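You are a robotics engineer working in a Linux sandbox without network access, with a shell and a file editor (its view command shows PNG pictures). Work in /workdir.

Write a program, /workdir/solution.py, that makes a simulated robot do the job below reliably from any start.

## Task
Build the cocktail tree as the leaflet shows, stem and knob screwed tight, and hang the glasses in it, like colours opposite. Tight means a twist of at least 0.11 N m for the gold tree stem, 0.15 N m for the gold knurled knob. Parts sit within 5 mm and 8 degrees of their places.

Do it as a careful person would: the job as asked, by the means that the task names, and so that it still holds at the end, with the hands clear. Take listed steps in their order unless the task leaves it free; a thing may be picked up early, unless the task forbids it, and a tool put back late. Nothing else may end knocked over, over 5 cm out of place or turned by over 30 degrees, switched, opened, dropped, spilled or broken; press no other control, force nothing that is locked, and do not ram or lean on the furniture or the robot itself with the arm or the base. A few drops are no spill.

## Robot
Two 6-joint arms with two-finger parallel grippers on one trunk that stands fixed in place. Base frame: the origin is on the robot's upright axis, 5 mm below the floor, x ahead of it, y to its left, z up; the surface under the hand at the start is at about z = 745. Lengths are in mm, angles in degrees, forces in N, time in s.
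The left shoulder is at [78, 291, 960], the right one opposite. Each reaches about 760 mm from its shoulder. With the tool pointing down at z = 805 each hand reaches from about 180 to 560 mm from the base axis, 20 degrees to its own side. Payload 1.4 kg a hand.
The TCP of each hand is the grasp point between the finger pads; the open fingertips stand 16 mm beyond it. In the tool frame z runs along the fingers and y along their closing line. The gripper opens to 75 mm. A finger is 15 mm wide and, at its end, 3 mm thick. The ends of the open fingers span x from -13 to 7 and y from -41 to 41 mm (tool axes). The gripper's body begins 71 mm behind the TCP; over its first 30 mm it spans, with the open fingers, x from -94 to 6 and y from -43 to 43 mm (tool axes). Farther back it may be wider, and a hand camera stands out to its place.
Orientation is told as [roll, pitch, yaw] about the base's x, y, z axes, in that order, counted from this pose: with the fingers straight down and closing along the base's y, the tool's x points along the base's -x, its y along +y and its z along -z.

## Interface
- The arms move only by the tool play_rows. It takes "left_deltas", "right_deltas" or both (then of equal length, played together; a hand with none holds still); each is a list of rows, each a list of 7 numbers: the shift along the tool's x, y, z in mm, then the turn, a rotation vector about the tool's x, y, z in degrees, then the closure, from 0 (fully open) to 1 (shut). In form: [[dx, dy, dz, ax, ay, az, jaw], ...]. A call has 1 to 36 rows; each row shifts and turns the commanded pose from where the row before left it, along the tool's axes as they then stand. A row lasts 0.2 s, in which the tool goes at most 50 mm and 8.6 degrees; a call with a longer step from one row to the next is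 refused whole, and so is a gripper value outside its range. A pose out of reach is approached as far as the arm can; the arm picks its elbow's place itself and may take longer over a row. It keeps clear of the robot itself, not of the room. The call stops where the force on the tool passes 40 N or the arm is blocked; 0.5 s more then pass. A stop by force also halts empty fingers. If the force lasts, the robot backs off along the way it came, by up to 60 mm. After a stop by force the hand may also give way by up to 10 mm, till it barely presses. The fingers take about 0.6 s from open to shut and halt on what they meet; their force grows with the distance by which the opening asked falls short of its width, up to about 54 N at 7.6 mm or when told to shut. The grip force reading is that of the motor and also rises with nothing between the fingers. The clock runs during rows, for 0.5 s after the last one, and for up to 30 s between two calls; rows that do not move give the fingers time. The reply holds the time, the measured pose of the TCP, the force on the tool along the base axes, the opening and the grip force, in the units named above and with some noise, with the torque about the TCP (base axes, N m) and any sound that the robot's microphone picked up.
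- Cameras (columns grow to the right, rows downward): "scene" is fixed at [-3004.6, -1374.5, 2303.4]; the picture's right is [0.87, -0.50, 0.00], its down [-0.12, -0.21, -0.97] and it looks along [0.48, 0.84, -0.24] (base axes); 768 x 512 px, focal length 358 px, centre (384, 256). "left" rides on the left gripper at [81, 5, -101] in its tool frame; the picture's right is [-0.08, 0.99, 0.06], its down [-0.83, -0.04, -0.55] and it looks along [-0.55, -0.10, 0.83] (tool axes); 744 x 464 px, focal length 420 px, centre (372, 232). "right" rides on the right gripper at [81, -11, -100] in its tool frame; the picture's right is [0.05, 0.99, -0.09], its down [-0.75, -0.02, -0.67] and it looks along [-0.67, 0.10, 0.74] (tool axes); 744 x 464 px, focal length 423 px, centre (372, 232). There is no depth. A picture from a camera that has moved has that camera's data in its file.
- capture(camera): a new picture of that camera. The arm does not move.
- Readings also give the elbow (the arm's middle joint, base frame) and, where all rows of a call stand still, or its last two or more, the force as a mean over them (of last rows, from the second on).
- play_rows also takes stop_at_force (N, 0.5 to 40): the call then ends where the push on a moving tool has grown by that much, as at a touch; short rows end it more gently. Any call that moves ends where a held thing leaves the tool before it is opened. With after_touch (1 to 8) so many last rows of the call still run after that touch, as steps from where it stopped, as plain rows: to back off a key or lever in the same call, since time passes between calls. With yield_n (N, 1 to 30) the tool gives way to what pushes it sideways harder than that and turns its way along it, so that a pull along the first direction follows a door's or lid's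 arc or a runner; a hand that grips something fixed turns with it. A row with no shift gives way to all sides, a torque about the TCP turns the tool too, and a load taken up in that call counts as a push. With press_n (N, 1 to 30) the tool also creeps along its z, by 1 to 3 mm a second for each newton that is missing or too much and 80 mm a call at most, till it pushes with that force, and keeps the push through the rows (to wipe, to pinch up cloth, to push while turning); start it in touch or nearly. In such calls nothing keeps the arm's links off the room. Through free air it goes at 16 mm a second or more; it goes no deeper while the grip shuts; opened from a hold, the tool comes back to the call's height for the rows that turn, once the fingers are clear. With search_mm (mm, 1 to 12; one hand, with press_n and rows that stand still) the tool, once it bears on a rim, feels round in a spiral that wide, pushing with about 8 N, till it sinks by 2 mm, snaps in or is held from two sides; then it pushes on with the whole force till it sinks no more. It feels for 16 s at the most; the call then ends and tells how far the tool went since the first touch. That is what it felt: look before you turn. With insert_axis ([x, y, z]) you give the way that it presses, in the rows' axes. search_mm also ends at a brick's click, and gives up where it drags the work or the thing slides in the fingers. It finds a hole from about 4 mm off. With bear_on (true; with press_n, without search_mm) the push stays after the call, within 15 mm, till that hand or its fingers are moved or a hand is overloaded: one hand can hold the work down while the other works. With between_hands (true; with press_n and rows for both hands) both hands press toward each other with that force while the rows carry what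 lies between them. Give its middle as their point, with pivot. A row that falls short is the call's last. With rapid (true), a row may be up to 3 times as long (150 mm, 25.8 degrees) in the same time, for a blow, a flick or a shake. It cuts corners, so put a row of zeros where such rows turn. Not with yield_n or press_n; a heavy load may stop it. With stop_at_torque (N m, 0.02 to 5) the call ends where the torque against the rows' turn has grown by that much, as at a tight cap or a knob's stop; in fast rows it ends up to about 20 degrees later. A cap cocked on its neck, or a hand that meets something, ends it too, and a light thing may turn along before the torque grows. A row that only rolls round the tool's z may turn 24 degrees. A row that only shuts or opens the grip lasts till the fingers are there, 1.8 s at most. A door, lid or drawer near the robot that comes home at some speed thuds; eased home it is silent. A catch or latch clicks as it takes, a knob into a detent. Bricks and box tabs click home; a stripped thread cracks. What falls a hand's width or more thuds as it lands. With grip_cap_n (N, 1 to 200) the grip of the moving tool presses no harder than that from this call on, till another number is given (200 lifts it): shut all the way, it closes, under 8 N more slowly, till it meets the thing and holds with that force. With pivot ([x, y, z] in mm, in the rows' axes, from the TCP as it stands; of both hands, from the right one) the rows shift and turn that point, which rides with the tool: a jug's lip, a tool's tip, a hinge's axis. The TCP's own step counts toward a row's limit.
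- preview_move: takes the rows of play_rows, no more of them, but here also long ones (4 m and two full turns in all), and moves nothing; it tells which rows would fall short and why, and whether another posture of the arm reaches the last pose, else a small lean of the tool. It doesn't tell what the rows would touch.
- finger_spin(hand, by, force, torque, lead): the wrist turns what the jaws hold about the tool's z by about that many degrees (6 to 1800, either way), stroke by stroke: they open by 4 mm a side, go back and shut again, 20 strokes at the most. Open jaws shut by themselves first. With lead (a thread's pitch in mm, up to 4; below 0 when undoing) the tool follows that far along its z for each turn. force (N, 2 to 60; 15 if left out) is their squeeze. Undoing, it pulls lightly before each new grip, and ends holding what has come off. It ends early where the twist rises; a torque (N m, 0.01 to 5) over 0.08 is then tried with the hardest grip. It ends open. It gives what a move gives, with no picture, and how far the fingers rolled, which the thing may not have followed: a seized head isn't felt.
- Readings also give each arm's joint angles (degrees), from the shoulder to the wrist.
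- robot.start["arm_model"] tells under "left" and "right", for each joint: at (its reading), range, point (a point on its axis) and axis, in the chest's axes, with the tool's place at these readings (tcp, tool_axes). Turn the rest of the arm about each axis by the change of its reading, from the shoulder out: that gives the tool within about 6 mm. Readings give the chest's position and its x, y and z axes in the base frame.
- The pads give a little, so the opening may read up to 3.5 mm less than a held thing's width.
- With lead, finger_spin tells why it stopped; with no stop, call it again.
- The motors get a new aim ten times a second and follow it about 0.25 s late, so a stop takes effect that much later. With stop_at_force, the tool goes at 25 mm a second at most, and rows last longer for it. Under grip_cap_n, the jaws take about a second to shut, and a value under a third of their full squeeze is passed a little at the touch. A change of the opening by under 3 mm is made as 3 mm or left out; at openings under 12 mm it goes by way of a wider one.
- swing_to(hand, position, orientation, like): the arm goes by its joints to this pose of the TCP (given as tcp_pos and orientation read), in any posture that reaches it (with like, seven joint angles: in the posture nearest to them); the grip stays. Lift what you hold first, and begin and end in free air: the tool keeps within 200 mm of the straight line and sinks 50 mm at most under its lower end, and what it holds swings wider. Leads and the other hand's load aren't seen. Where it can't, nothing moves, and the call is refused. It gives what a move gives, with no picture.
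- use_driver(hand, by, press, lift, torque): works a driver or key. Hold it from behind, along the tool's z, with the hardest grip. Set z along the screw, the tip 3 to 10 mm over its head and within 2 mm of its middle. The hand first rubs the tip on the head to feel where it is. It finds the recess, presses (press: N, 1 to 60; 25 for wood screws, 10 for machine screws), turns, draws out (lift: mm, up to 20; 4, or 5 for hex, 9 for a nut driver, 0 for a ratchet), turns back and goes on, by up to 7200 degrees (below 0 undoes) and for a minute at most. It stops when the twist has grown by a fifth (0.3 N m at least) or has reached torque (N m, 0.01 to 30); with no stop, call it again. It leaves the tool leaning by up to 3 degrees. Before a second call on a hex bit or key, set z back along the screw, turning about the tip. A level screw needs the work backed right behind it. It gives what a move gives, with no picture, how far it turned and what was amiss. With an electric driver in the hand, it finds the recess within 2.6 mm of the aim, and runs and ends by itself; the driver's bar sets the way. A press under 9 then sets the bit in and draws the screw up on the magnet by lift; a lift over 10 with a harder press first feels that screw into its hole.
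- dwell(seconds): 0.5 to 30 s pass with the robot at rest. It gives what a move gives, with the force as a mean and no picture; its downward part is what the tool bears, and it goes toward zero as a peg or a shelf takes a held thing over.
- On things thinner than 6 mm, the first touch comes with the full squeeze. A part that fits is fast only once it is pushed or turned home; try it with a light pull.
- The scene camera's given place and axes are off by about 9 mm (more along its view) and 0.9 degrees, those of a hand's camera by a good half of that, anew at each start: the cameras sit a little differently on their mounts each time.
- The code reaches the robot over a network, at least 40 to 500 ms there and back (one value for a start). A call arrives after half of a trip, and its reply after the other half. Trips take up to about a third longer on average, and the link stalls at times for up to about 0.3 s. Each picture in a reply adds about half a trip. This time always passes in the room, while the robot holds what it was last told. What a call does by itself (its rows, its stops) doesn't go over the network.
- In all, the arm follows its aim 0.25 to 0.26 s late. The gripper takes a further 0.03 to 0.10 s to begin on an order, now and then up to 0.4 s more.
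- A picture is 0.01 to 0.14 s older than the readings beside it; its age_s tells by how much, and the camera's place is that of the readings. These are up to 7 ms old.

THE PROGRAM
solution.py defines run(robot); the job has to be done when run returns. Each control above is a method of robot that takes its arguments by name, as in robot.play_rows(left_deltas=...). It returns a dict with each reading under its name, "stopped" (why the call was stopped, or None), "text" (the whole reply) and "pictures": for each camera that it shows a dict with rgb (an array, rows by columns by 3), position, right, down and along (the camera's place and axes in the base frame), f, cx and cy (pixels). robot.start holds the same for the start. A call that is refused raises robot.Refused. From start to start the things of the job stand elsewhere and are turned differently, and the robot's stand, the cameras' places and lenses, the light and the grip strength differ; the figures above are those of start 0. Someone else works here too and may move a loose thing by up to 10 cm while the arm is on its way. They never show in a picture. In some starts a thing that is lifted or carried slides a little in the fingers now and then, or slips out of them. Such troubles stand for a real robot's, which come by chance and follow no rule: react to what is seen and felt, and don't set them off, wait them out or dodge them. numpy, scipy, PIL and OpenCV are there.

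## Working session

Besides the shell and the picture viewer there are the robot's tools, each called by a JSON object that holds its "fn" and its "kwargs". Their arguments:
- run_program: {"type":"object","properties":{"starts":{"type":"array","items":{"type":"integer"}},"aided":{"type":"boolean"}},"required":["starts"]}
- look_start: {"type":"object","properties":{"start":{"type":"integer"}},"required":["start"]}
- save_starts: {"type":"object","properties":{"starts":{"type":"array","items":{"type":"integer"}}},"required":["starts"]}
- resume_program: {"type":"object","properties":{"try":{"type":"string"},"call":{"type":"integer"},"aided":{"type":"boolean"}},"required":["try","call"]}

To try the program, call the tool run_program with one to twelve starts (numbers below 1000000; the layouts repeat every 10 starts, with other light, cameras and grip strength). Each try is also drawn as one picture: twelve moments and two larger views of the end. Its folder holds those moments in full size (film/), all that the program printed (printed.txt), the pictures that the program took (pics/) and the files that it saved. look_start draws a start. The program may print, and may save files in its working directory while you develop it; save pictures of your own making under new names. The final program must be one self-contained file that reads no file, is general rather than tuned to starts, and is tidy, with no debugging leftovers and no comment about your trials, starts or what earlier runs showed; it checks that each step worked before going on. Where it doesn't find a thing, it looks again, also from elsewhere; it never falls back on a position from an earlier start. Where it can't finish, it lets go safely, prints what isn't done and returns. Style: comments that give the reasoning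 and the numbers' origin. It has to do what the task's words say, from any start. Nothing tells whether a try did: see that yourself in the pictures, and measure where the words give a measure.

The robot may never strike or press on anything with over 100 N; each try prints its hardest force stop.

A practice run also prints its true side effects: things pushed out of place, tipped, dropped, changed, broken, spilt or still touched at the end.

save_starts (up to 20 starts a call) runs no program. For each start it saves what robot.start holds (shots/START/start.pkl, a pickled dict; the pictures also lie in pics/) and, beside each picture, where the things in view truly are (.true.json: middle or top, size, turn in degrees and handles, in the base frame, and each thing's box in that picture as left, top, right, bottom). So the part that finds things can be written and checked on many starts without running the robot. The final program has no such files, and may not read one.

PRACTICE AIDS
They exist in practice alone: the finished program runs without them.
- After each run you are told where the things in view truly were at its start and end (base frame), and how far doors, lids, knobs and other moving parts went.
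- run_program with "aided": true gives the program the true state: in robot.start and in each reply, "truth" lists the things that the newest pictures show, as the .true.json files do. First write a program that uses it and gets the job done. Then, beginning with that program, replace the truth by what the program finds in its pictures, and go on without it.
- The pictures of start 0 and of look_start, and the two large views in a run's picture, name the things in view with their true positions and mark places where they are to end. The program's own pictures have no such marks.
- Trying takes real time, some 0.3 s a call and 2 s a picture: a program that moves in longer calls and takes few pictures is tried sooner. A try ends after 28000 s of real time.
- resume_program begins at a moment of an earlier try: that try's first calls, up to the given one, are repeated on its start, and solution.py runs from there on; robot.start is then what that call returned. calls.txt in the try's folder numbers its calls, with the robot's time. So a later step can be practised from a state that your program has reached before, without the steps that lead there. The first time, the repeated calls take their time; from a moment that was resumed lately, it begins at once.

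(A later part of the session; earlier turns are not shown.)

```bash
cd /workdir; cat src/f_world.py
```

```text
# ======================================================================================================
# The world: one Kalman filter over both arms' errors, the cameras' mounts and the things' poses
# ======================================================================================================

PLATE = Shape().add_piece(box((-80, 152), (-440, 440), (800, 885)), BLACK)  # carries the arms; from pictures
MAP_CELL, MAP_X, MAP_Y = 10, np.arange(0, 1200, 10), np.arange(-1200, 1200, 10)


class Thing:
    """Something with an estimated pose `local` in its parent: the table, a hand or another thing."""

    def __init__(self, kind, parent, local):
        self.kind, self.parent, self.local = kind, parent, local
        self.seen_from, self.tried_from, self.seen_in, self.misses, self.fit = [], [], -1, 0, None

    @property
    def T(self):
        return self.local if self.parent is None else self.parent.T @ self.local

    @property
    def middle(self):
        return apply(self.T, self.kind.shape.middle)

    @property
    def confirmed(self):
        """Seen at one place from two sides, which a figure on the leaflet would not be."""
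        return len(self.seen_from) > 1 and norm(np.ptp(self.seen_from, axis=0)) > 60

    def locate(self, size):
        above, J = (np.eye(4), np.zeros((6, size))) if self.parent is None else self.parent.locate(size)
        T = above @ self.local
        J = step_map(np.eye(3), T[:3, 3] - above[:3, 3]) @ J
        own = step_map(above)
        if self.kind and self.kind.shape.is_round:
            own[3:] -= np.outer(T[:3, 2], T[:3, 2] @ own[3:])
        J[:, self.slots] += own
        return T, J

    def correct(self, step):
        if self.kind and self.kind.shape.is_round:  # nothing can be known of a turn about its own axis
            step = step - np.r_[0, 0, 0, self.local[:3, 2] * (self.local[:3, 2] @ step[3:])]
        self.local = nudged(self.local, step)


class World:
    def __init__(self, arms):
        self.arms, self.nodes, self.things, self.P, self.pictures = arms, [], [], np.zeros((0, 0)), 0
        self.table = self.enter(Thing(None, None, pose(p=(0, 0, 742))), spread((0, 0, 10), 0))
        for arm in arms:
            self.enter(arm, np.diag(np.r_[ERROR_SPREAD, [0.5] * 3, [0.15] * 3] ** 2))
            arm.camera = self.enter(Thing(None, arm, arm.told_mount), spread(5, 0.35))
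        self.white, self.not_white = np.zeros((2, len(MAP_X), len(MAP_Y)))
        self.fence = np.zeros((0, 3))  # lines on the table beyond which the arms keep high
        self.reserved = []  # (centre, radius) of places on the table where nothing is to be left
        self.unlucky = []  # tool poses at which something went wrong

    # ---- the filter

    def enter(self, node, covariance):
        node.slots = len(self.P) + np.arange(len(covariance))
        self.P = np.pad(self.P, (0, len(covariance)))
        self.nodes.append(node)
        self.loosen(node, covariance)
        return node

    def loosen(self, node, covariance):
        self.P[np.ix_(node.slots, node.slots)] += covariance

    def attach(self, thing, parent, local, covariance):
        """Gives a thing a new parent and pose, and forgets what was known of the old one."""
        thing.parent, thing.local, thing.misses = parent, local, 0
        self.P[thing.slots], self.P[:, thing.slots] = 0, 0
        self.loosen(thing, covariance)

    def shove(self, thing, by, doubt):
        thing.local = shifted(thing.local, by)
        self.loosen(thing, spread((doubt, doubt, 0), 0))

    def forget(self, thing):
        self.P = np.delete(np.delete(self.P, thing.slots, 0), thing.slots, 1)
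        self.things.remove(thing)
        self.nodes.remove(thing)
        for node in self.nodes:
            node.slots = node.slots - 6 * (node.slots > thing.slots[0])

    def update(self, H, miss, noise, gate=np.inf):
        """Kalman update for `miss + H @ step = 0`; refused if the miss is too unlikely."""
        S = H @ self.P @ H.T + noise
        if miss @ np.linalg.solve(S, miss) > gate:
            return False
        gain = np.linalg.solve(S, H @ self.P).T
        self.P -= gain @ S @ gain.T
        self.P = (self.P + self.P.T) / 2
        for node in self.nodes:
            node.correct(-gain[node.slots] @ miss)
        return True

    def relative(self, viewer, node):
        """A node's pose in another's frame, and its derivative by the state."""
        (C, by_viewer), (T, J) = viewer.locate(len(self.P)), node.locate(len(self.P))
        return inv(C) @ T, step_map(C[:3, :3].T) @ (J - step_map(np.eye(3), T[:3, 3] - C[:3, 3]) @ by_viewer)

    def absorb(self, camera, node, shape, fit, gate=np.inf):
        M, J = self.relative(camera, node)
        step = step_between(fit.M, M)
        if shape.is_round:  # a turn about its own axis does not show
            step[3:] = rotvec(swing(fit.M[:3, 2], M[:3, 2]))
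            J[3:] -= np.outer(M[:3, 2], M[:3, 2] @ J[3:])
        strength, axes = np.linalg.eigh(fit.information)
        root, axes = np.sqrt(strength[strength > 1e-4]), axes[:, strength > 1e-4].T
        A = axes * root[:, None]
        # The shapes are only so exact, least of all the glasses with their refracted outlines.
        inexact = (3.0 if shape.colours[0] in (PINK, PURPLE) else 1.0) ** 2 * spread(0.12, 0.2)
        inexact[:3, :3] += np.outer(M[:3, 3], M[:3, 3]) * inexact[0, 0] / 30 ** 2
        return self.update(A @ J, A @ step - axes @ fit.gradient / root, np.eye(len(A)) + A @ inexact @ A.T, gate)

    def settle(self, thing):
        """Tells the filter that a loose thing lies flat on the table, if it seems to."""
        for R, height in thing.kind.rests[:1 if thing.kind is BRANCH else None]:
            up = thing.local[:3, :3] @ R[2]
            if thing.kind.shape.is_round and abs(R[2, 2]) < 0.5:
                axis = thing.local[:3, 2]
                rows, miss = [np.r_[0, 0, 0, unit(np.cross(axis, Z))]], [(axis[2] - R[2, 2]) / DEG]
            else:
                rows, miss = [*np.eye(6)[3:5]], [*rotvec(swing(Z, up))[:2]]
            H = np.zeros((len(rows) + 1, len(self.P)))
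            H[:, thing.slots] = [np.eye(6)[2], *rows]
            if self.update(H, np.r_[thing.local[2, 3] - height, miss], np.diag([0.3] + [0.2] * len(rows)) ** 2, 14):
                return True
        return False

    def pin(self, thing, position, play):
        """Tells the filter that a thing's seat holds it at that position, within some play."""
        H = np.zeros((3, len(self.P)))
        H[:, thing.slots[:3]] = np.eye(3)
        self.update(H, thing.local[:3, 3] - position, play ** 2 * np.eye(3))

    # ---- what is known

    @property
    def height(self):
        return self.table.local[2, 3]

    def loose(self, *kinds):
        return [t for t in self.things if t.parent is self.table and t.confirmed and (not kinds or t.kind in kinds)]

    def nearest_arm(self, point):
        return min(self.arms, key=lambda arm: norm(point - arm.base))

    def remoteness(self, thing):
        return norm(thing.middle - self.nearest_arm(thing.middle).base)

    def lacking(self):
        """The kinds of which not every piece is accounted for."""
        sure = [t.kind for t in self.things if t.confirmed and (t.parent is not self.table or not t.misses)]
        return [kind for kind in KINDS if sure.count(kind) < kind.count]

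    def table_margin(self, points):
        """How far inside the white table top the points lie."""
        top = cv2.morphologyEx((self.white > self.not_white).astype(np.uint8), cv2.MORPH_OPEN, np.ones((3, 3)))
        count, labels, stats, _ = cv2.connectedComponentsWithStats(top)
        if count < 2:
            return np.zeros(len(points))
        cells = np.argwhere(labels == 1 + stats[1:, cv2.CC_STAT_AREA].argmax())
        edges = ConvexHull(np.c_[MAP_X[cells[:, 0]], MAP_Y[cells[:, 1]]]).equations
        return -(np.asarray(points)[:, :2] @ edges[:, :2].T + edges[:, 2]).max(1)

    # ---- taking in a picture

    def see(self, arm, data):
        self.pictures += 1
        arm.read = camera_pose(data) @ inv(arm.told_mount)  # the same reading, with more digits
        # What the error model leaves over (about 0.5 mm and 0.15 degrees) is remembered only for nearby postures.
        q = arm.joints(arm.read)
        memory, wobble = np.exp(-0.05 - norm(q - arm.pictured_at) / 50), arm.slots[-6:]
        arm.wobble, arm.pictured_at = arm.wobble * memory, q
        self.P[wobble] *= memory
        self.P[:, wobble] *= memory
        self.P[np.ix_(wobble, wobble)] += (1 - memory ** 2) * spread(0.6, 0.15)
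        view = View(self, arm, Picture(data, arm.whites))
        view.fit_fingers()
        order = sorted(self.things, key=lambda t: (t is not arm.held, not t.confirmed, KINDS.index(t.kind)))
        # A thing that does not fit at first gets a second chance once the others have pinned the camera down.
        for thing in [t for t in order if view.track(t, False) is False]:
            if view.track(thing, True) is False:
                thing.misses += 1
        view.map_table()
        for thing in order:
            if thing.kind is BRANCH and thing.parent is self.table and thing.seen_in == self.pictures:
                view.challenge(thing)
        view.discover()
        for thing in list(self.things):
            if thing.parent is self.table and thing.kind is not FOOT and thing.misses > (2 if thing.confirmed else 0):
                self.forget(thing)
        return view


class View:
    """The work on one picture."""

    def __init__(self, world, arm, picture):
        self.world, self.arm, self.picture, self.camera = world, arm, picture, arm.camera
        self.hand = hand_shape(round(arm.opening, 1))
        self.robot = [(PLATE, np.eye(4))] + [b for a in world.arms if a is not arm for b in a.bodies()]

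    def bodies(self, things):
        back = inv(self.camera.T)
        return [(self.hand, inv(self.camera.local))] + [(shape, back @ T) for shape, T in self.robot + [
            (t.kind.shape, t.T) for t in things]]

    def others(self, thing=None):
        return self.bodies([t for t in self.world.things if t is not thing and (t.misses == 0 or t.parent is not self.world.table)])

    def fit_fingers(self):
        """The fingers in the picture tell where the camera really sits on the hand."""
        if self.arm.held is None and len(self.camera.seen_from) < 8:
            M, J = self.world.relative(self.camera, self.arm)
            reaches = (5, 3, 2) if self.camera.seen_from else (45, 25, 12, 6, 3, 2)
            fit = Fit(self.picture, self.hand, M, J @ self.world.P @ J.T + spread(0.5, 0.1), reaches=reaches)
            if fit.support > 0.6 and self.world.absorb(self.camera, self.arm, self.hand, fit, 40):
                self.camera.seen_from.append(self.camera.T[:3, 3])

    def convincing(self, kind, fit, least):
        """Whether enough of a fitted outline is there, and filled with the right material."""
        if fit.support < least or fit.count < 14:
            return False
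        outline = fit.outline
        pixels = (outline.pixels - 2.5 * outline.normal)[outline.outer & (outline.colour == kind.colour)]
        return len(pixels) < 10 or sample(self.picture.maps[kind.colour], pixels[None]).mean() > 0.3

    def track(self, thing, may_have_moved):
        """Looks for a known thing where it should be. True: found. False: missing. None: out of sight."""
        world, picture, kind = self.world, self.picture, thing.kind
        M, J = world.relative(self.camera, thing)
        middle, radius = apply(M, kind.shape.middle), kind.shape.radius
        if middle[2] < 30 or norm(middle) > 900 or not picture.inside(picture.project(middle), -picture.f * radius / middle[2]):
            return None
        thing.tried_from.append(self.camera.T[:3, 3])
        others = self.others(thing)
        outline = Outline(picture, kind.shape, M, others)
        showing = outline.outer.sum() / outline.whole
        if outline.outer.sum() < 20 or showing < 0.15:
            return None
        known = J @ world.P @ J.T
        at_middle = step_map(np.eye(3), middle - M[:3, 3])
        sideways = np.cross(unit(middle), np.eye(3)) @ at_middle[:3]
        blur = np.sqrt(np.trace(sideways @ known @ sideways.T)) * picture.f / middle[2]  # in pixels
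        from_middle = np.linalg.inv(at_middle)
        slack = from_middle @ (spread(8, 10) if may_have_moved else spread(1, 1.5)) @ from_middle.T
        begins = [M]
        if blur > 5 or may_have_moved:
            begins.append(self.slide(kind, M, others, 3 * blur + 25 * may_have_moved * picture.f / middle[2]))
        reaches = (20, 12, 8, 5, 3, 2) if may_have_moved else (10, 6, 4, 3, 2)
        fit = max((Fit(picture, kind.shape, M, 4 * known + slack, others, reaches, b) for b in begins),
                  key=lambda f: f.count * f.support)
        found = self.convincing(kind, fit, 0.55 if may_have_moved or blur > 5 else 0.42)
        found &= fit.share > (0.25 if blur > 5 else 0.08)
        if found and not world.absorb(self.camera, thing, kind.shape, fit, 30):
            found = may_have_moved and fit.share > 0.25 and thing.confirmed and self.follow(thing, fit)
        if not found:
            return False if showing > 0.45 and norm(middle) < 650 or thing.parent is not world.table else None
        self.sighted(thing, fit)
        return True

    def follow(self, thing, fit):
        """Takes in the fit of a thing that has moved: by a slide over the table if that explains it."""
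        world = self.world
        moves = [spread(8, 10)]
        if thing.parent is world.table:
            moves = [spread((15, 15, 0), (0, 0, 15))] + moves * (thing.kind is not FOOT)
        for move in moves:
            world.loosen(thing, move)
            if world.absorb(self.camera, thing, thing.kind.shape, fit, 30):
                return True
            world.loosen(thing, -move)
        return False

    def sighted(self, thing, fit):
        thing.seen_from.append(self.camera.T[:3, 3])
        thing.seen_in, thing.misses, thing.fit = self.world.pictures, 0, fit

    def evidence(self, colour, hidden):
        """+1 where the material shows, -1 where it does not, 0 where nothing can be said."""
        evidence = 2 * self.picture.maps[colour] - 1
        if colour == GOLD:  # gold can glare white
            evidence[(self.picture.bright > 250) & (evidence < -0.4)] = -0.4
        return evidence * (1 - hidden)

    def match(self, kind, stack, evidence, around, reach):
        """Slides the silhouette of each pose in a stack over the evidence; returns the scores and shifted poses."""
        picture = self.picture
        middles = stack[:, :3, :3] @ kind.shape.middle + stack[:, :3, 3]
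        cell = max(1.0, kind.cell * picture.f / middles[0, 2])
        points = kind.bulk @ stack[:, :3, :3].transpose(0, 2, 1) + stack[:, None, :3, 3]
        cells = np.rint((picture.project(points) - picture.project(middles)[:, None]) / cell).astype(int)
        half, steps = min(int(abs(cells).max()), 90), int(reach / cell) + 1
        corner = around - cell * (half + steps)
        patch = cv2.warpAffine(evidence, np.c_[np.eye(2) * cell, corner], (2 * (half + steps) + 1,) * 2,
                               flags=cv2.INTER_LINEAR | cv2.WARP_INVERSE_MAP)
        up = self.camera.T[2, :3]
        scores, moved = [], []
        for M, middle, at in zip(stack, middles, np.clip(cells, -half, half) + half):
            template = np.zeros((2 * half + 1,) * 2, np.float32)
            template[at[:, 1], at[:, 0]] = 1
            _, score, _, where = cv2.minMaxLoc(cv2.matchTemplate(patch, template, cv2.TM_CCORR))
            ray = picture.rays(around + (np.array(where) - steps) * cell)
            steep = max(unit(ray) @ up, unit(middle) @ up) < -0.3  # then keep the height, else the distance
            scores.append(score * cell ** 2)
            moved.append(shifted(M, ray * ((middle @ up) / (ray @ up) if steep else middle[2]) - middle))
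        return np.array(scores), moved

    def slide(self, kind, M, others, reach):
        near = norm(apply(M, kind.shape.middle)) + 10
        hidden = self.picture.paint([(shape, N) for shape, N in others if shape.colours[0] in (BLACK, kind.colour)
                                     or shape.radius < 80 and norm(apply(N, shape.middle)) < near])
        around = self.picture.project(apply(M, kind.shape.middle))
        return self.match(kind, M[None], self.evidence(kind.colour, hidden), around, min(reach, 120))[1][0]

    def map_table(self):
        """Counts for each cell of the table's plane how often it looked white and how often not."""
        picture, world = self.picture, self.world
        grid = np.stack([*np.meshgrid(MAP_X, MAP_Y, indexing="ij"), np.full(world.white.shape, world.height)], -1)
        points = apply(inv(self.camera.T), grid)
        pixels = picture.project(points)
        shows = picture.inside(pixels, 2) & (points[..., 2] > 50) & (norm(points, axis=-1) < 2.5 * (
            self.camera.T[2, 3] - world.height)) & (sample(picture.paint(self.others(), 6), pixels) == 0)
        white = (sample(picture.chroma, pixels) < 0.09) & (sample(picture.bright, pixels) > 0.45 * np.percentile(
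            picture.bright[::8, ::8], 90))
        world.white += shows & white
        world.not_white += shows & ~white

    def on_plane(self, pixel, height):
        C = self.camera.T
        ray = C[:3, :3] @ self.picture.rays(pixel)
        return C[:3, 3] + ray * (self.world.height + height - C[2, 3]) / min(ray[2], -1e-3)

    def discover(self):
        """Tries to explain each patch of a part's material that no known thing accounts for."""
        picture = self.picture
        for colour in (MARBLE, BEECH, PINK, PURPLE, WALNUT, GOLD):
            kinds, tried = [k for k in KINDS if k.colour == colour], np.zeros(picture.bright.shape, np.uint8)
            if not set(kinds) & set(self.world.lacking()):
                continue
            least = {MARBLE: 5000, BEECH: 4000, GOLD: 300}.get(colour, 1100)  # mm2: about a third of a silhouette
            hidden = None
            for _ in range(10):
                if hidden is None:
                    others = self.others()
                    hidden = self.explained(colour, others)
                free = (picture.maps[colour] > 0.5).astype(np.uint8) & ~hidden & ~tried
                free = cv2.morphologyEx(cv2.medianBlur(free, 3), cv2.MORPH_CLOSE, np.ones((5, 5), np.uint8))
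                _, labels, stats, centres = cv2.connectedComponentsWithStats(free)
                patches = []
                for label in np.flatnonzero(stats[1:, cv2.CC_STAT_AREA] > 80) + 1:
                    at = self.on_plane(centres[label], 15)
                    depth = apply(inv(self.camera.T), at)[2]
                    area = stats[label, cv2.CC_STAT_AREA] * (depth / picture.f) ** 2
                    boss = any(t.kind is FOOT and norm((t.T[:3, 3] - self.on_plane(centres[label], BOSS_TOP))[:2]) < 15
                               for t in self.world.things) and colour == GOLD
                    if least < area < 35 * least and depth < 850 and not boss and self.surrounded(labels == label) \
                            and self.world.table_margin([at])[0] > 0:
                        patches.append((area, label))
                if not patches:
                    break
                label = max(patches)[1]
                corner, size = stats[label, :2], stats[label, 2:4]
                kind, fit = self.identify(kinds, corner + size / 2, size.max() / 2, stats[label, cv2.CC_STAT_AREA],
                                          self.evidence(colour, hidden), others)
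                if fit and self.add(kind, fit):
                    hidden = None
                else:
                    tried |= labels == label

    def surrounded(self, patch):
        """Whether a patch has table top beside it, unlike the floor or the things on other furniture."""
        picture = self.picture
        patch = patch[::2, ::2].astype(np.uint8)
        around = cv2.dilate(patch, np.ones((15, 15), np.uint8)) > patch
        table = (picture.chroma < 0.1) & (picture.bright > 85) | (picture.maps[MARBLE] > 0.5)
        return table[::2, ::2][around].mean() > 0.15

    def explained(self, colour, bodies):
        """The pixels in which no further thing of that material could show."""
        return self.picture.paint([b for b in bodies if b[0].colours[0] in (BLACK, colour) or b[0].radius < 85], 3)

    def challenge(self, thing):
        """A branch's ring fits whichever way its bar points, so a poor fit has to stand against other poses."""
        old = thing.fit
        if old.support < 0.88 and old.share > 0.35:
            others, around = self.others(thing), self.picture.project(apply(old.M, RING_MIDDLE))
            reach = 45 * self.picture.f / old.M[2, 3]
            _, fit = self.identify([BRANCH], around, reach, 300, self.evidence(GOLD, self.explained(GOLD, others)), others)
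            if fit and fit.merit > 1.2 * old.merit and norm(step_between(old.M, fit.M)[3:]) > 12:
                self.put(thing, fit)

    def identify(self, kinds, around, reach, area, evidence, others):
        """Tries every resting pose of the kinds on a patch; returns the kind and fit that explain it best."""
        back = inv(self.camera.T)
        best = (0, None, None)
        for kind in kinds:
            stack = []
            for R, height in kind.rests:
                upright = R[2, 2] > 0.99
                period = 1 if upright and kind.shape.is_round else kind.period if upright else 360
                for yaw in range(0, period, 12 if kind.shape.radius > 50 else 18):
                    turned = rot(yaw * Z) @ R
                    middle = turned @ kind.shape.middle
                    stack.append(back @ pose(turned, self.on_plane(around, height + middle[2]) - middle))
            reach = max(reach, 0.6 * kind.shape.radius * self.picture.f / stack[0][2, 3])
            scores, moved = self.match(kind, np.array(stack), evidence, around, reach)
            for index in np.argsort(-scores)[:8 if kind is BRANCH else 3]:
                if scores[index] < 0.12 * min(area, 3000):
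                    break
                M = moved[index]
                about = step_map(back, M[:3, 3] - apply(M, kind.shape.middle))
                tilt = 12 if kind is BRANCH else 4
                loose = about @ spread(12, (tilt, tilt, 15)) @ about.T
                fit = Fit(self.picture, kind.shape, M, loose, others, (14, 9, 6, 4, 3, 2))
                if self.convincing(kind, fit, 0.55 if kind in GLASSES else 0.66) and fit.share > 0.38:
                    upside_down = (self.camera.T @ fit.M)[2, 2] < -0.5  # rare, and much alike from above
                    merit = fit.merit * kind.shape.spacing * (0.85 if upside_down else 1)
                    best = max(best, (merit, kind, fit), key=lambda entry: entry[0])
        return best[1:]

    def add(self, kind, fit):
        """Enters a newly found thing; it replaces one of its kind that has gone missing."""
        world = self.world
        local = inv(world.table.T) @ self.camera.T @ fit.M
        for other in world.things:
            alike = other.kind.colour == kind.colour or (other.kind, kind) == (REST, HUB)  # its end grain is dark
            if alike and other.seen_in == world.pictures and other.kind.shape.radius >= kind.shape.radius:
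                if (other.kind.shape.distance(apply(inv(other.fit.M) @ fit.M, kind.bulk)) < 1).mean() > 0.3:
                    return False  # it is a piece of that other thing
        same = [t for t in world.things if t.kind is kind]
        gone = [t for t in same if t.parent is world.table and t.seen_in < world.pictures and (t.misses or kind is FOOT)]
        thing = min(gone, key=lambda t: norm(t.local[:3, 3] - local[:3, 3]), default=None)
        if thing is None or thing.confirmed and norm(thing.local[:3, 3] - local[:3, 3]) > 160:
            if kind is FOOT and same:
                return False
            thing = world.enter(Thing(kind, world.table, local), np.zeros((6, 6)))
            world.things.append(thing)
        self.put(thing, fit)
        return True

    def put(self, thing, fit):
        world = self.world
        world.attach(thing, world.table, inv(world.table.T) @ self.camera.T @ fit.M, spread(40, 20))
        world.absorb(self.camera, thing, thing.kind.shape, fit)
        world.settle(thing)
        self.sighted(thing, fit)
```

```bash
cd /workdir; cat src/g_motion.py src/e_arm.py
```

```text
# ======================================================================================================
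# Moving without touching anything
# ======================================================================================================

TRAVEL_MARGIN = 18.0  # the soft joints cut corners and trail by about a centimetre
LEVER = np.array([7, 7, 6, 4, 3, 1.5])  # about the mm that the hand moves for a degree of each joint


class Trouble(Exception):
    """A step did not go as planned. The caller looks again and plans anew."""


class NoWay(Trouble):
    def __init__(self, thing):
        super().__init__(f"there is no way to handle the {thing.kind.name}")
        self.thing = thing


@functools.lru_cache(maxsize=64)
def hand_spheres(opening):
    """Rows of (x, y, z, radius) in the tool frame that cover the fingers, the gripper's body and the camera."""
    zs, backs, thicks = np.array(FINGER[::-1]).T
    rows = []
    for z in (15, 10, 5, -1, -8, -16, -24, -32, -40, -48):
        back, thick = np.interp(z, zs, backs), np.interp(z, zs, thicks)
        for t in np.linspace(0, 1, 2 + int((FINGER_FRONT - back) / 11)):
            r = (thick + t * (min(thick, 3) - thick)) / 2
            x = FINGER_FRONT - r + t * (back - FINGER_FRONT + 2 * r)
            rows += [(x, side * (opening / 2 + r), z, r + 0.04 * (15 - z)) for side in (-1, 1)]
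    half = max(43.0, opening / 2 + 20)
    rows += [(*p, 8) for p in box(np.linspace(-94, 2, 6), np.linspace(5 - half, half - 5, 5), [-62])]
    rows += [(*p, 26) for p in box((-76, -12), (-20, 20), [-92])]
    rows += [(-44, 0, -130, 38), (30, 0, -118, 14), (60, 0, -118, 14), (90, -8, -110, 20), (90, 8, -110, 20)]
    return np.array(rows)


def carried(stack, points):
    """The points as each pose of a stack places them."""
    return points @ stack[:, :3, :3].transpose(0, 2, 1) + stack[:, None, :3, 3]


def reach_cost(joints):
    """0 well inside the joints' ranges, rising toward their ends and a straight elbow; inf beyond them."""
    low = JOINT_LOW + [0, 0, FOREARM_BEND + 6, 0, 0, 0]
    margin = np.nan_to_num(np.minimum(joints - low, JOINT_HIGH - joints), nan=-1.0)
    return np.where(margin.min(-1) < 2, np.inf, (np.clip(1 - margin / [15, 15, 35, 10, 25, 20], 0, 1) ** 2).sum(-1))


class Obstacles:
    """What one arm has to keep clear of, as things stand now."""

    def __init__(self, world, arm, leave_out=(), other_arm=True, slack=0.0):
        self.arm, self.height, self.fence, self.unlucky = arm, world.height - slack, world.fence, world.unlucky
        self.bodies = [(t.kind.shape, t.T, -slack) for t in world.things if t not in leave_out and t is not arm.held]
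        self.bodies += [(PLATE, np.eye(4), 8)]
        if other_arm:
            self.bodies += [(*body, 30) for a in world.arms if a is not arm for body in a.bodies()]

    def of_spheres(self, centres, radii):
        """The least gap (up to 30) for each row of sphere centres."""
        gap = np.minimum(centres[..., 2] - self.height - radii, 30.0)
        if len(self.fence):  # the leaflet leans back from somewhere behind the parts
            beyond = (centres[..., :2] @ self.fence[:, :2].T + self.fence[:, 2]).max(-1)
            gap = np.minimum(gap, (centres[..., 2] - self.height) / 2 - beyond - radii)
        radii = np.broadcast_to(radii, gap.shape)
        low, high = centres.min((0, 1)), centres.max((0, 1))
        for shape, T, pad in self.bodies:
            middle, bound = apply(T, shape.middle), shape.radius + pad + 30
            if norm(middle - np.clip(middle, low, high)) < bound + 50:
                near = np.nonzero(((centres - middle) ** 2).sum(-1) < (bound + radii) ** 2)
                if len(near[0]):
                    gap[near] = np.minimum(gap[near], shape.distance(apply(inv(T), centres[near])) - radii[near] - pad)
        return gap.min(1)

    def of_hand(self, tools, spheres):
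        return self.of_spheres(carried(tools, spheres[:, :3]), spheres[:, 3])

    def of_links(self, posture):
        centres = [posture.elbow + t * (posture.wrist - posture.elbow) for t in (0, 0.25, 0.5, 0.75, 1)]
        centres += [posture.knuckle, posture.knuckle - 65 * posture.under]
        return self.of_spheres(np.stack(centres, axis=1), np.array([55, 50, 45, 45, 45, 40, 40.0]))

    def of_postures(self, joints, opening=None):
        """The least gap of the whole arm and its load for each set of joint readings."""
        arm = self.arm
        posture = Posture(arm, joints + arm.joint_errors(joints))
        spheres = hand_spheres(round(max(arm.opening, 75 * (1 - arm.jaw)) if opening is None else opening))
        if arm.held:
            skin = apply(arm.held.local, arm.held.kind.skin)
            spheres = np.vstack([spheres, np.c_[skin, np.full(len(skin), 2.0)]])
        tools = arm.base_error() @ posture.tool
        own_base = norm(carried(tools, spheres[::-6, :3])[..., :2] - arm.base[:2], axis=-1).min(1) - 100
        return np.minimum.reduce([self.of_hand(tools, spheres), self.of_links(posture), own_base])

    def route(self, start, goal):
        """Via points in joint space from start to goal: the shortest free path through a small road map."""
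        raised = [np.clip(q + [0, -lift, bend, 0, 0, 0], JOINT_LOW + 2, JOINT_HIGH - 2) for q in (start, goal)
                  for lift, bend in ((8, 0), (18, 0), (30, 10), (45, 15), (15, 15), (35, 35))]
        drawn = np.random.default_rng(0).uniform([-40, -45, 50, 20, 60, -40], [40, 25, 120, 85, 120, 40], (40, 6))
        drawn[:, [0, 5]] += np.linspace(start, goal, 40)[:, [0, 5]]
        nodes = np.vstack([start, goal, raised, drawn])
        shifts = np.vstack([unit(box((-1, 0, 1), (-1, 0, 1), (0.3, 1.5))) * far for far in (35, 100)])
        escapes = self.arm.joints(poses(np.eye(3), shifts)[:, None] @ Posture(self.arm, nodes[:2]).tool).reshape(-1, 6)
        more = np.vstack([nodes, escapes[np.isfinite(reach_cost(escapes))]])
        for road_map, margin in ((nodes, TRAVEL_MARGIN), (more, TRAVEL_MARGIN), (more, TRAVEL_MARGIN / 2)):
            vias = self.shortest(road_map, margin)
            if vias is not None:
                return vias
        raise Trouble(f"the {self.arm.name} arm finds no free way")

    def shortest(self, nodes, margin):
        """The shortest path from the first node to the second; a link is checked only when it is about to be used."""
        gaps = self.of_postures(nodes)
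        keep = np.isfinite(reach_cost(nodes)) & (gaps > margin) | (np.arange(len(nodes)) < 2)
        nodes, gaps = nodes[keep], gaps[keep]
        length = norm((nodes[:, None] - nodes) * LEVER, axis=-1)
        cost, free = length + 40, set()
        while True:
            total, before = dijkstra(cost, indices=1, return_predecessors=True)
            if np.isinf(total[0]):
                return None
            path = [0]
            while path[-1] != 1:
                path.append(before[path[-1]])
            for i, j in zip(path, path[1:]):
                if (i, j) not in free:
                    t = np.linspace(0, 1, 3 + int(length[i, j] / 18))
                    # An end may lie close to something; the way then has to draw away from it.
                    gain = margin / 150 * length[i, j]
                    needed = np.minimum(np.minimum(gaps[i] + gain * t, gaps[j] + gain * (1 - t)) - 2, margin)
                    if (self.of_postures(nodes[i] + np.outer(t, nodes[j] - nodes[i])) < needed).any():
                        cost[i, j] = cost[j, i] = np.inf
                        break
                    free.add((i, j))
            else:
                return nodes[path]


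def paced(tools, speed):
    """Picks rows from a fine sequence of tool poses: `speed` mm and 8 degrees a row at most, eased at both ends."""
    shift = norm(np.diff(tools[:, :3, 3], axis=0), axis=1)
    turn = norm(np.diff(tools[:, :3, :3], axis=0), axis=(1, 2)) / 2 ** 0.5 / DEG
    progress = np.r_[0, np.cumsum(np.maximum(shift / speed, turn / 7.6))]
    steps = np.r_[0.5, np.ones(max(0, int(np.ceil(progress[-1] - 1.3)))), 0.55, 0.25]
    marks = np.cumsum(steps) * progress[-1] / steps.sum()
    return [*tools[np.searchsorted(progress, marks[:-1])], tools[-1]]


class Rig:
    """The robot's controls, in terms of true poses."""

    def __init__(self, robot):
        self.robot = robot
        self.arms = [Arm(name, robot.start) for name in ("left", "right")]
        self.world = World(self.arms)

    def other(self, arm):
        return self.arms[arm is self.arms[0]]

    def call(self, control, **arguments):
        try:
            reply = getattr(self.robot, control)(**arguments)
        except self.robot.Refused as refusal:
            raise Trouble(f"{control} was refused: {refusal}") from None
        for arm in self.arms:
            arm.note(reply)
        return reply

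    def look(self, arm):
        return self.world.see(arm, self.robot.capture(camera=arm.name)["pictures"][arm.name])

    def play(self, arm, aims, **options):
        """Sends the commanded pose through the aims, one a row. Returns the last reply."""
        for first in range(0, len(aims), 36):
            chunk = aims[first:first + 36]
            steps = [inv(a) @ b for a, b in zip([arm.aim, *chunk], chunk)]
            rows = [[*map(float, step[:3, 3]), *map(float, rotvec(step)), float(arm.jaw)] for step in steps]
            reply = self.call("play_rows", **{arm.name + "_deltas": rows}, **options)
            # Stops and pressing move the commanded pose by themselves; the reading is then the best guess at it.
            arm.aim = arm.read if reply["stopped"] or "press_n" in options else chunk[-1]
            if reply["stopped"]:
                break
        return reply

    def freely(self, arm, aims):
        stopped = self.play(arm, aims)["stopped"]
        if stopped:
            raise Trouble(f"the {arm.name} arm was stopped on its way: {stopped}")

    def travel(self, arm, joints):
        """Goes to the joint readings through free air."""
        vias = Obstacles(self.world, arm).route(arm.joints(arm.read), joints)
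        vias[0] = np.nan_to_num(arm.joints(arm.aim) - vias[0]) + vias[0]
        fine = np.vstack([np.linspace(a, b, 2 + int(norm((b - a) * LEVER) * 2)) for a, b in zip(vias, vias[1:])])
        self.freely(arm, paced(Posture(arm, fine).tool, 32 if arm.held else 45))

    def line(self, arm, T, speed):
        """Rows that take the tool straight to the true pose T, allowing for its present lag behind the aim."""
        joints = arm.joints_for(T)
        if np.isnan(joints).any():
            raise Trouble(f"a pose is out of the {arm.name} arm's reach")
        step = step_between(arm.read, Posture(arm, joints).tool)
        count = int(max(norm(step[:3]) / speed, norm(step[3:]) / 6)) + 1
        return [nudged(arm.aim, step * (k + 1) / count) for k in range(count)]

    def move(self, arm, T, speed=15, within=np.inf):
        """Goes straight to T, and repeats what is left of the way until friction leaves less than `within`."""
        for _ in range(4):
            self.freely(arm, self.line(arm, T, speed))
            if norm(step_between(arm.T, T) * [1, 1, 1, 0.7, 0.7, 0.7]) < within:
                break

    def relax(self, arm):
        """Takes the aim back to where the tool is, so that the hand does not spring away when it lets go."""
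        step = step_between(arm.aim, arm.read)
        count = int(max(norm(step[:3]) / 12, norm(step[3:]) / 4)) + 1
        self.freely(arm, [nudged(arm.aim, step * (k + 1) / count) for k in range(count)])

    def open(self, arm, opening):
        arm.jaw = 1 - min(opening, 75) / 75
        return self.play(arm, [arm.aim])

    def shut(self, arm, force):
        arm.jaw = 1.0
        return self.play(arm, [arm.aim] * 2, grip_cap_n=force)


# ======================================================================================================
# The arms: kinematics, and a model of how the true pose differs from the one that is read
# ======================================================================================================

# Link measures and joint ranges as in robot.start["arm_model"], without its fixed third joint.
SHOULDER_OUT, UPPER_ARM, FOREARM, FOREARM_BEND, WRIST, TOOL_LENGTH, TOOL_ASIDE = 20, 264, 252.24, 13.76, 74, 166.6, 44
JOINT_LOW, JOINT_HIGH = np.array([-148, -88, 2, -88, 2, -118.0]), np.array([173, 118, 175, 88, 178, 118.0])
USUAL_JOINTS = np.array([15, 25, 85, 60, 90, 0.0])
DOWN = np.diag([-1.0, 1.0, -1.0])  # the tool's axes at orientation [0, 0, 0]

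# Standard deviations of the error model: shift and tilt of the arm's base, then for each joint its offset, its
# sag under gravity (per N m), and its error growing with the angle and with its square (per 100 degrees).
ERROR_SPREAD = np.r_[7, 7, 7, 1, 1, 1.5, 1.5, 1.5, 2, 2, 2, 0, 0.15, 0.2, 0.8, 0.8, 0, [1.2] * 6, [0.5] * 6]

LINK = {name: Shape().add_piece(box(*spans), BLACK) for name, spans in {
    "upper arm": ((-45, 45), (-45, 45), (-40, 300)), "forearm": ((-75, 45), (-45, 45), (-40, 290)),
    "wrist": ((-95, 32), (-32, 32), (-70, 32)), "motor": ((-100, -12), (-32, 32), (-200, -85)),
    "camera": ((-20, 112), (-26, 26), (-135, -90))}.items()}


def frame(z, x):
    """Axes with the given z, and x as near to the given direction as can be."""
    z = unit(z)
    y = unit(np.cross(z, x))
    return np.stack([np.cross(y, z), y, np.broadcast_to(z, y.shape)], axis=-1)


def poses(R, p):
    T = np.zeros(np.broadcast_shapes(np.shape(R)[:-2], np.shape(p)[:-1]) + (4, 4))
    T[..., :3, :3], T[..., :3, 3], T[..., 3, 3] = R, p, 1
    return T


class Posture:
    """Forward kinematics for one set of joint angles or a stack of them."""

    def __init__(self, arm, joints):
        q = np.moveaxis(np.asarray(joints) * DEG, -1, 0)[..., None]
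        out = np.cos(q[0]) * X - arm.side * np.sin(q[0]) * Y
        across = np.cross(Z, out)

        def pitched(a):
            return np.sin(a) * out + np.cos(a) * Z

        self.shoulder = arm.base + SHOULDER_OUT * out
        self.elbow = self.shoulder + UPPER_ARM * pitched(q[1])
        self.wrist = self.elbow + FOREARM * pitched(q[1] + q[2] - FOREARM_BEND * DEG)
        self.ahead, self.under = pitched(q[1] + q[2] + q[3]), pitched(q[1] + q[2] + q[3] + np.pi / 2)
        self.knuckle = self.wrist + WRIST * self.ahead
        z = np.sin(q[4]) * self.ahead - arm.side * np.cos(q[4]) * across
        x = np.cos(q[5]) * self.under - arm.side * np.sin(q[5]) * np.cross(z, self.under)
        self.tool = poses(frame(z, x), self.knuckle + TOOL_LENGTH * z + TOOL_ASIDE * x)
        self.pivots = [arm.base, self.shoulder, self.elbow, self.wrist, self.knuckle, self.knuckle]
        self.axes = [-arm.side * Z, across, across, across, -arm.side * self.under, -arm.side * z]

    def gravity(self):
        """Rough torque (N m) of the links' weight on each joint; the sag that goes with it is estimated."""
        weights = [(14, (self.shoulder + self.elbow) / 2), (10, (self.elbow + self.wrist) / 2), (5, self.wrist),
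                   (10, self.knuckle + 55 * self.tool[..., :3, 2])]
        return np.stack([sum((np.cross(at - pivot, -Z * newton / 1000) * axis).sum(-1) for newton, at in weights[k:])
                         for k, pivot, axis in zip((0, 0, 1, 2, 3, 3), self.pivots, self.axes)], axis=-1)


class Arm:
    """One arm. `read` and `aim` are tool poses as the robot counts them; true_pose() corrects such a pose."""

    def __init__(self, name, start):
        self.name, self.side = name, 1 if name == "left" else -1
        self.base = np.array(start["chest position"]) + [60, 300 * self.side, 0]
        self.errors, self.wobble = np.zeros(len(ERROR_SPREAD)), np.zeros(6)
        self.note(start)
        self.aim, self.jaw = self.read, 1 - min(self.opening, 75) / 75
        self.lens = {key: start["pictures"][name][key] for key in ("f", "cx", "cy")}
        model = start["arm_model"][name]
        exact = pose(Rotation.from_matrix(np.array(model["tool_axes"]).T).as_matrix(), self.read[:3, 3])
        self.told_mount = inv(exact) @ camera_pose(start["pictures"][name])
        self.pictured_at, self.whites, self.held = self.joints(self.read), [], None

    def note(self, reply):
        turn = Rotation.from_euler("xyz", reply[self.name + "_orientation"], degrees=True).as_matrix()
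        self.read = pose(turn @ DOWN, reply[self.name + "_tcp_pos"])
        self.opening, self.twist = reply[self.name + "_width"], reply[self.name + "_ft_torque"][2]

    def joints(self, T):
        """Inverse kinematics, elbow up, for one tool pose or a stack; NaN where it is out of reach."""
        x, z = T[..., :3, 0], T[..., :3, 2]
        knuckle = T[..., :3, 3] - TOOL_LENGTH * z - TOOL_ASIDE * x - self.base
        out = unit(knuckle * [1, 1, 0])
        pitch = (np.arctan2((z * out).sum(-1), z[..., 2]) + 0.5) % (2 * np.pi) - 0.5
        under = np.cos(pitch)[..., None] * out - np.sin(pitch)[..., None] * Z
        r = (knuckle * out).sum(-1) - SHOULDER_OUT - WRIST * np.sin(pitch)
        h = knuckle[..., 2] - WRIST * np.cos(pitch)
        cosine = (r * r + h * h - UPPER_ARM ** 2 - FOREARM ** 2) / (2 * UPPER_ARM * FOREARM)
        bend = np.arccos(np.where(abs(cosine) <= 1.002, np.clip(cosine, -1, 1), np.nan))
        lift = np.arctan2(r, h) - np.arctan2(FOREARM * np.sin(bend), UPPER_ARM + FOREARM * np.cos(bend))
        bend = bend + FOREARM_BEND * DEG
        aside = np.arcsin(np.clip((z * np.cross(Z, out)).sum(-1), -1, 1))
        roll = np.arctan2((np.cross(under, x) * z).sum(-1), (under * x).sum(-1))
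        return np.stack([-self.side * np.arctan2(out[..., 1], out[..., 0]), lift, bend, pitch - lift - bend,
                         np.pi / 2 + self.side * aside, -self.side * roll], axis=-1) / DEG

    def error_terms(self, q):
        away = (q - USUAL_JOINTS) / 100
        return np.stack([np.ones_like(q), Posture(self, q).gravity(), away, away ** 2], axis=-2)

    def joint_errors(self, q):
        return (self.error_terms(q) * self.errors[5:].reshape(4, 6)).sum(-2)

    def base_error(self):
        return pose(rot([*self.errors[3:5], 0]), self.base + self.errors[:3]) @ pose(p=-self.base)

    def true_pose(self, read):
        q = self.joints(read)
        return nudged(self.base_error() @ Posture(self, q + self.joint_errors(q)).tool, self.wobble)

    def joints_for(self, T):
        """The joint readings at which the tool truly is at T (one pose or a stack)."""
        T = poses(rot(-self.wobble[3:]) @ T[..., :3, :3], T[..., :3, 3] - self.wobble[:3])
        true = self.joints(inv(self.base_error()) @ T)
        return true - self.joint_errors(true - self.errors[5:11])

    def locate(self, size):
        """The true tool pose and its derivative by the estimator's state."""
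        q = self.joints(self.read)
        posture, T = Posture(self, q + self.joint_errors(q)), self.true_pose(self.read)
        by_joint = np.array([np.r_[np.cross(axis, posture.tool[:3, 3] - pivot) * DEG, axis]
                             for pivot, axis in zip(posture.pivots, posture.axes)]).T
        J = np.zeros((6, size))
        J[:, self.slots] = np.hstack([step_map(np.eye(3), T[:3, 3] - self.base)[:, :5],
                                      *(by_joint * term for term in self.error_terms(q)), np.eye(6)])
        return T, J

    def correct(self, step):
        self.errors, self.wobble = self.errors + step[:-6], self.wobble + step[-6:]

    @property
    def T(self):
        return self.true_pose(self.read)

    def bodies(self):
        """The arm as (shape, pose) bodies, to tell what it hides from the other camera."""
        p, T = Posture(self, self.joints(self.read)), self.T
        ahead = [np.cross(p.axes[1], b - a) for a, b in ((p.shoulder, p.elbow), (p.elbow, p.wrist))]
        return [(hand_shape(round(self.opening)), T), (LINK["motor"], T), (LINK["camera"], T),
                (LINK["wrist"], pose(frame(p.ahead, p.under), p.knuckle)),
                (LINK["upper arm"], pose(frame(p.elbow - p.shoulder, ahead[0]), p.shoulder)),
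                (LINK["forearm"], pose(frame(p.wrist - p.elbow, ahead[1]), p.elbow))]


def camera_pose(data):
    axes = np.array([data["right"], data["down"], data["along"]]).T
    return pose(Rotation.from_matrix(axes).as_matrix(), data["position"])
```

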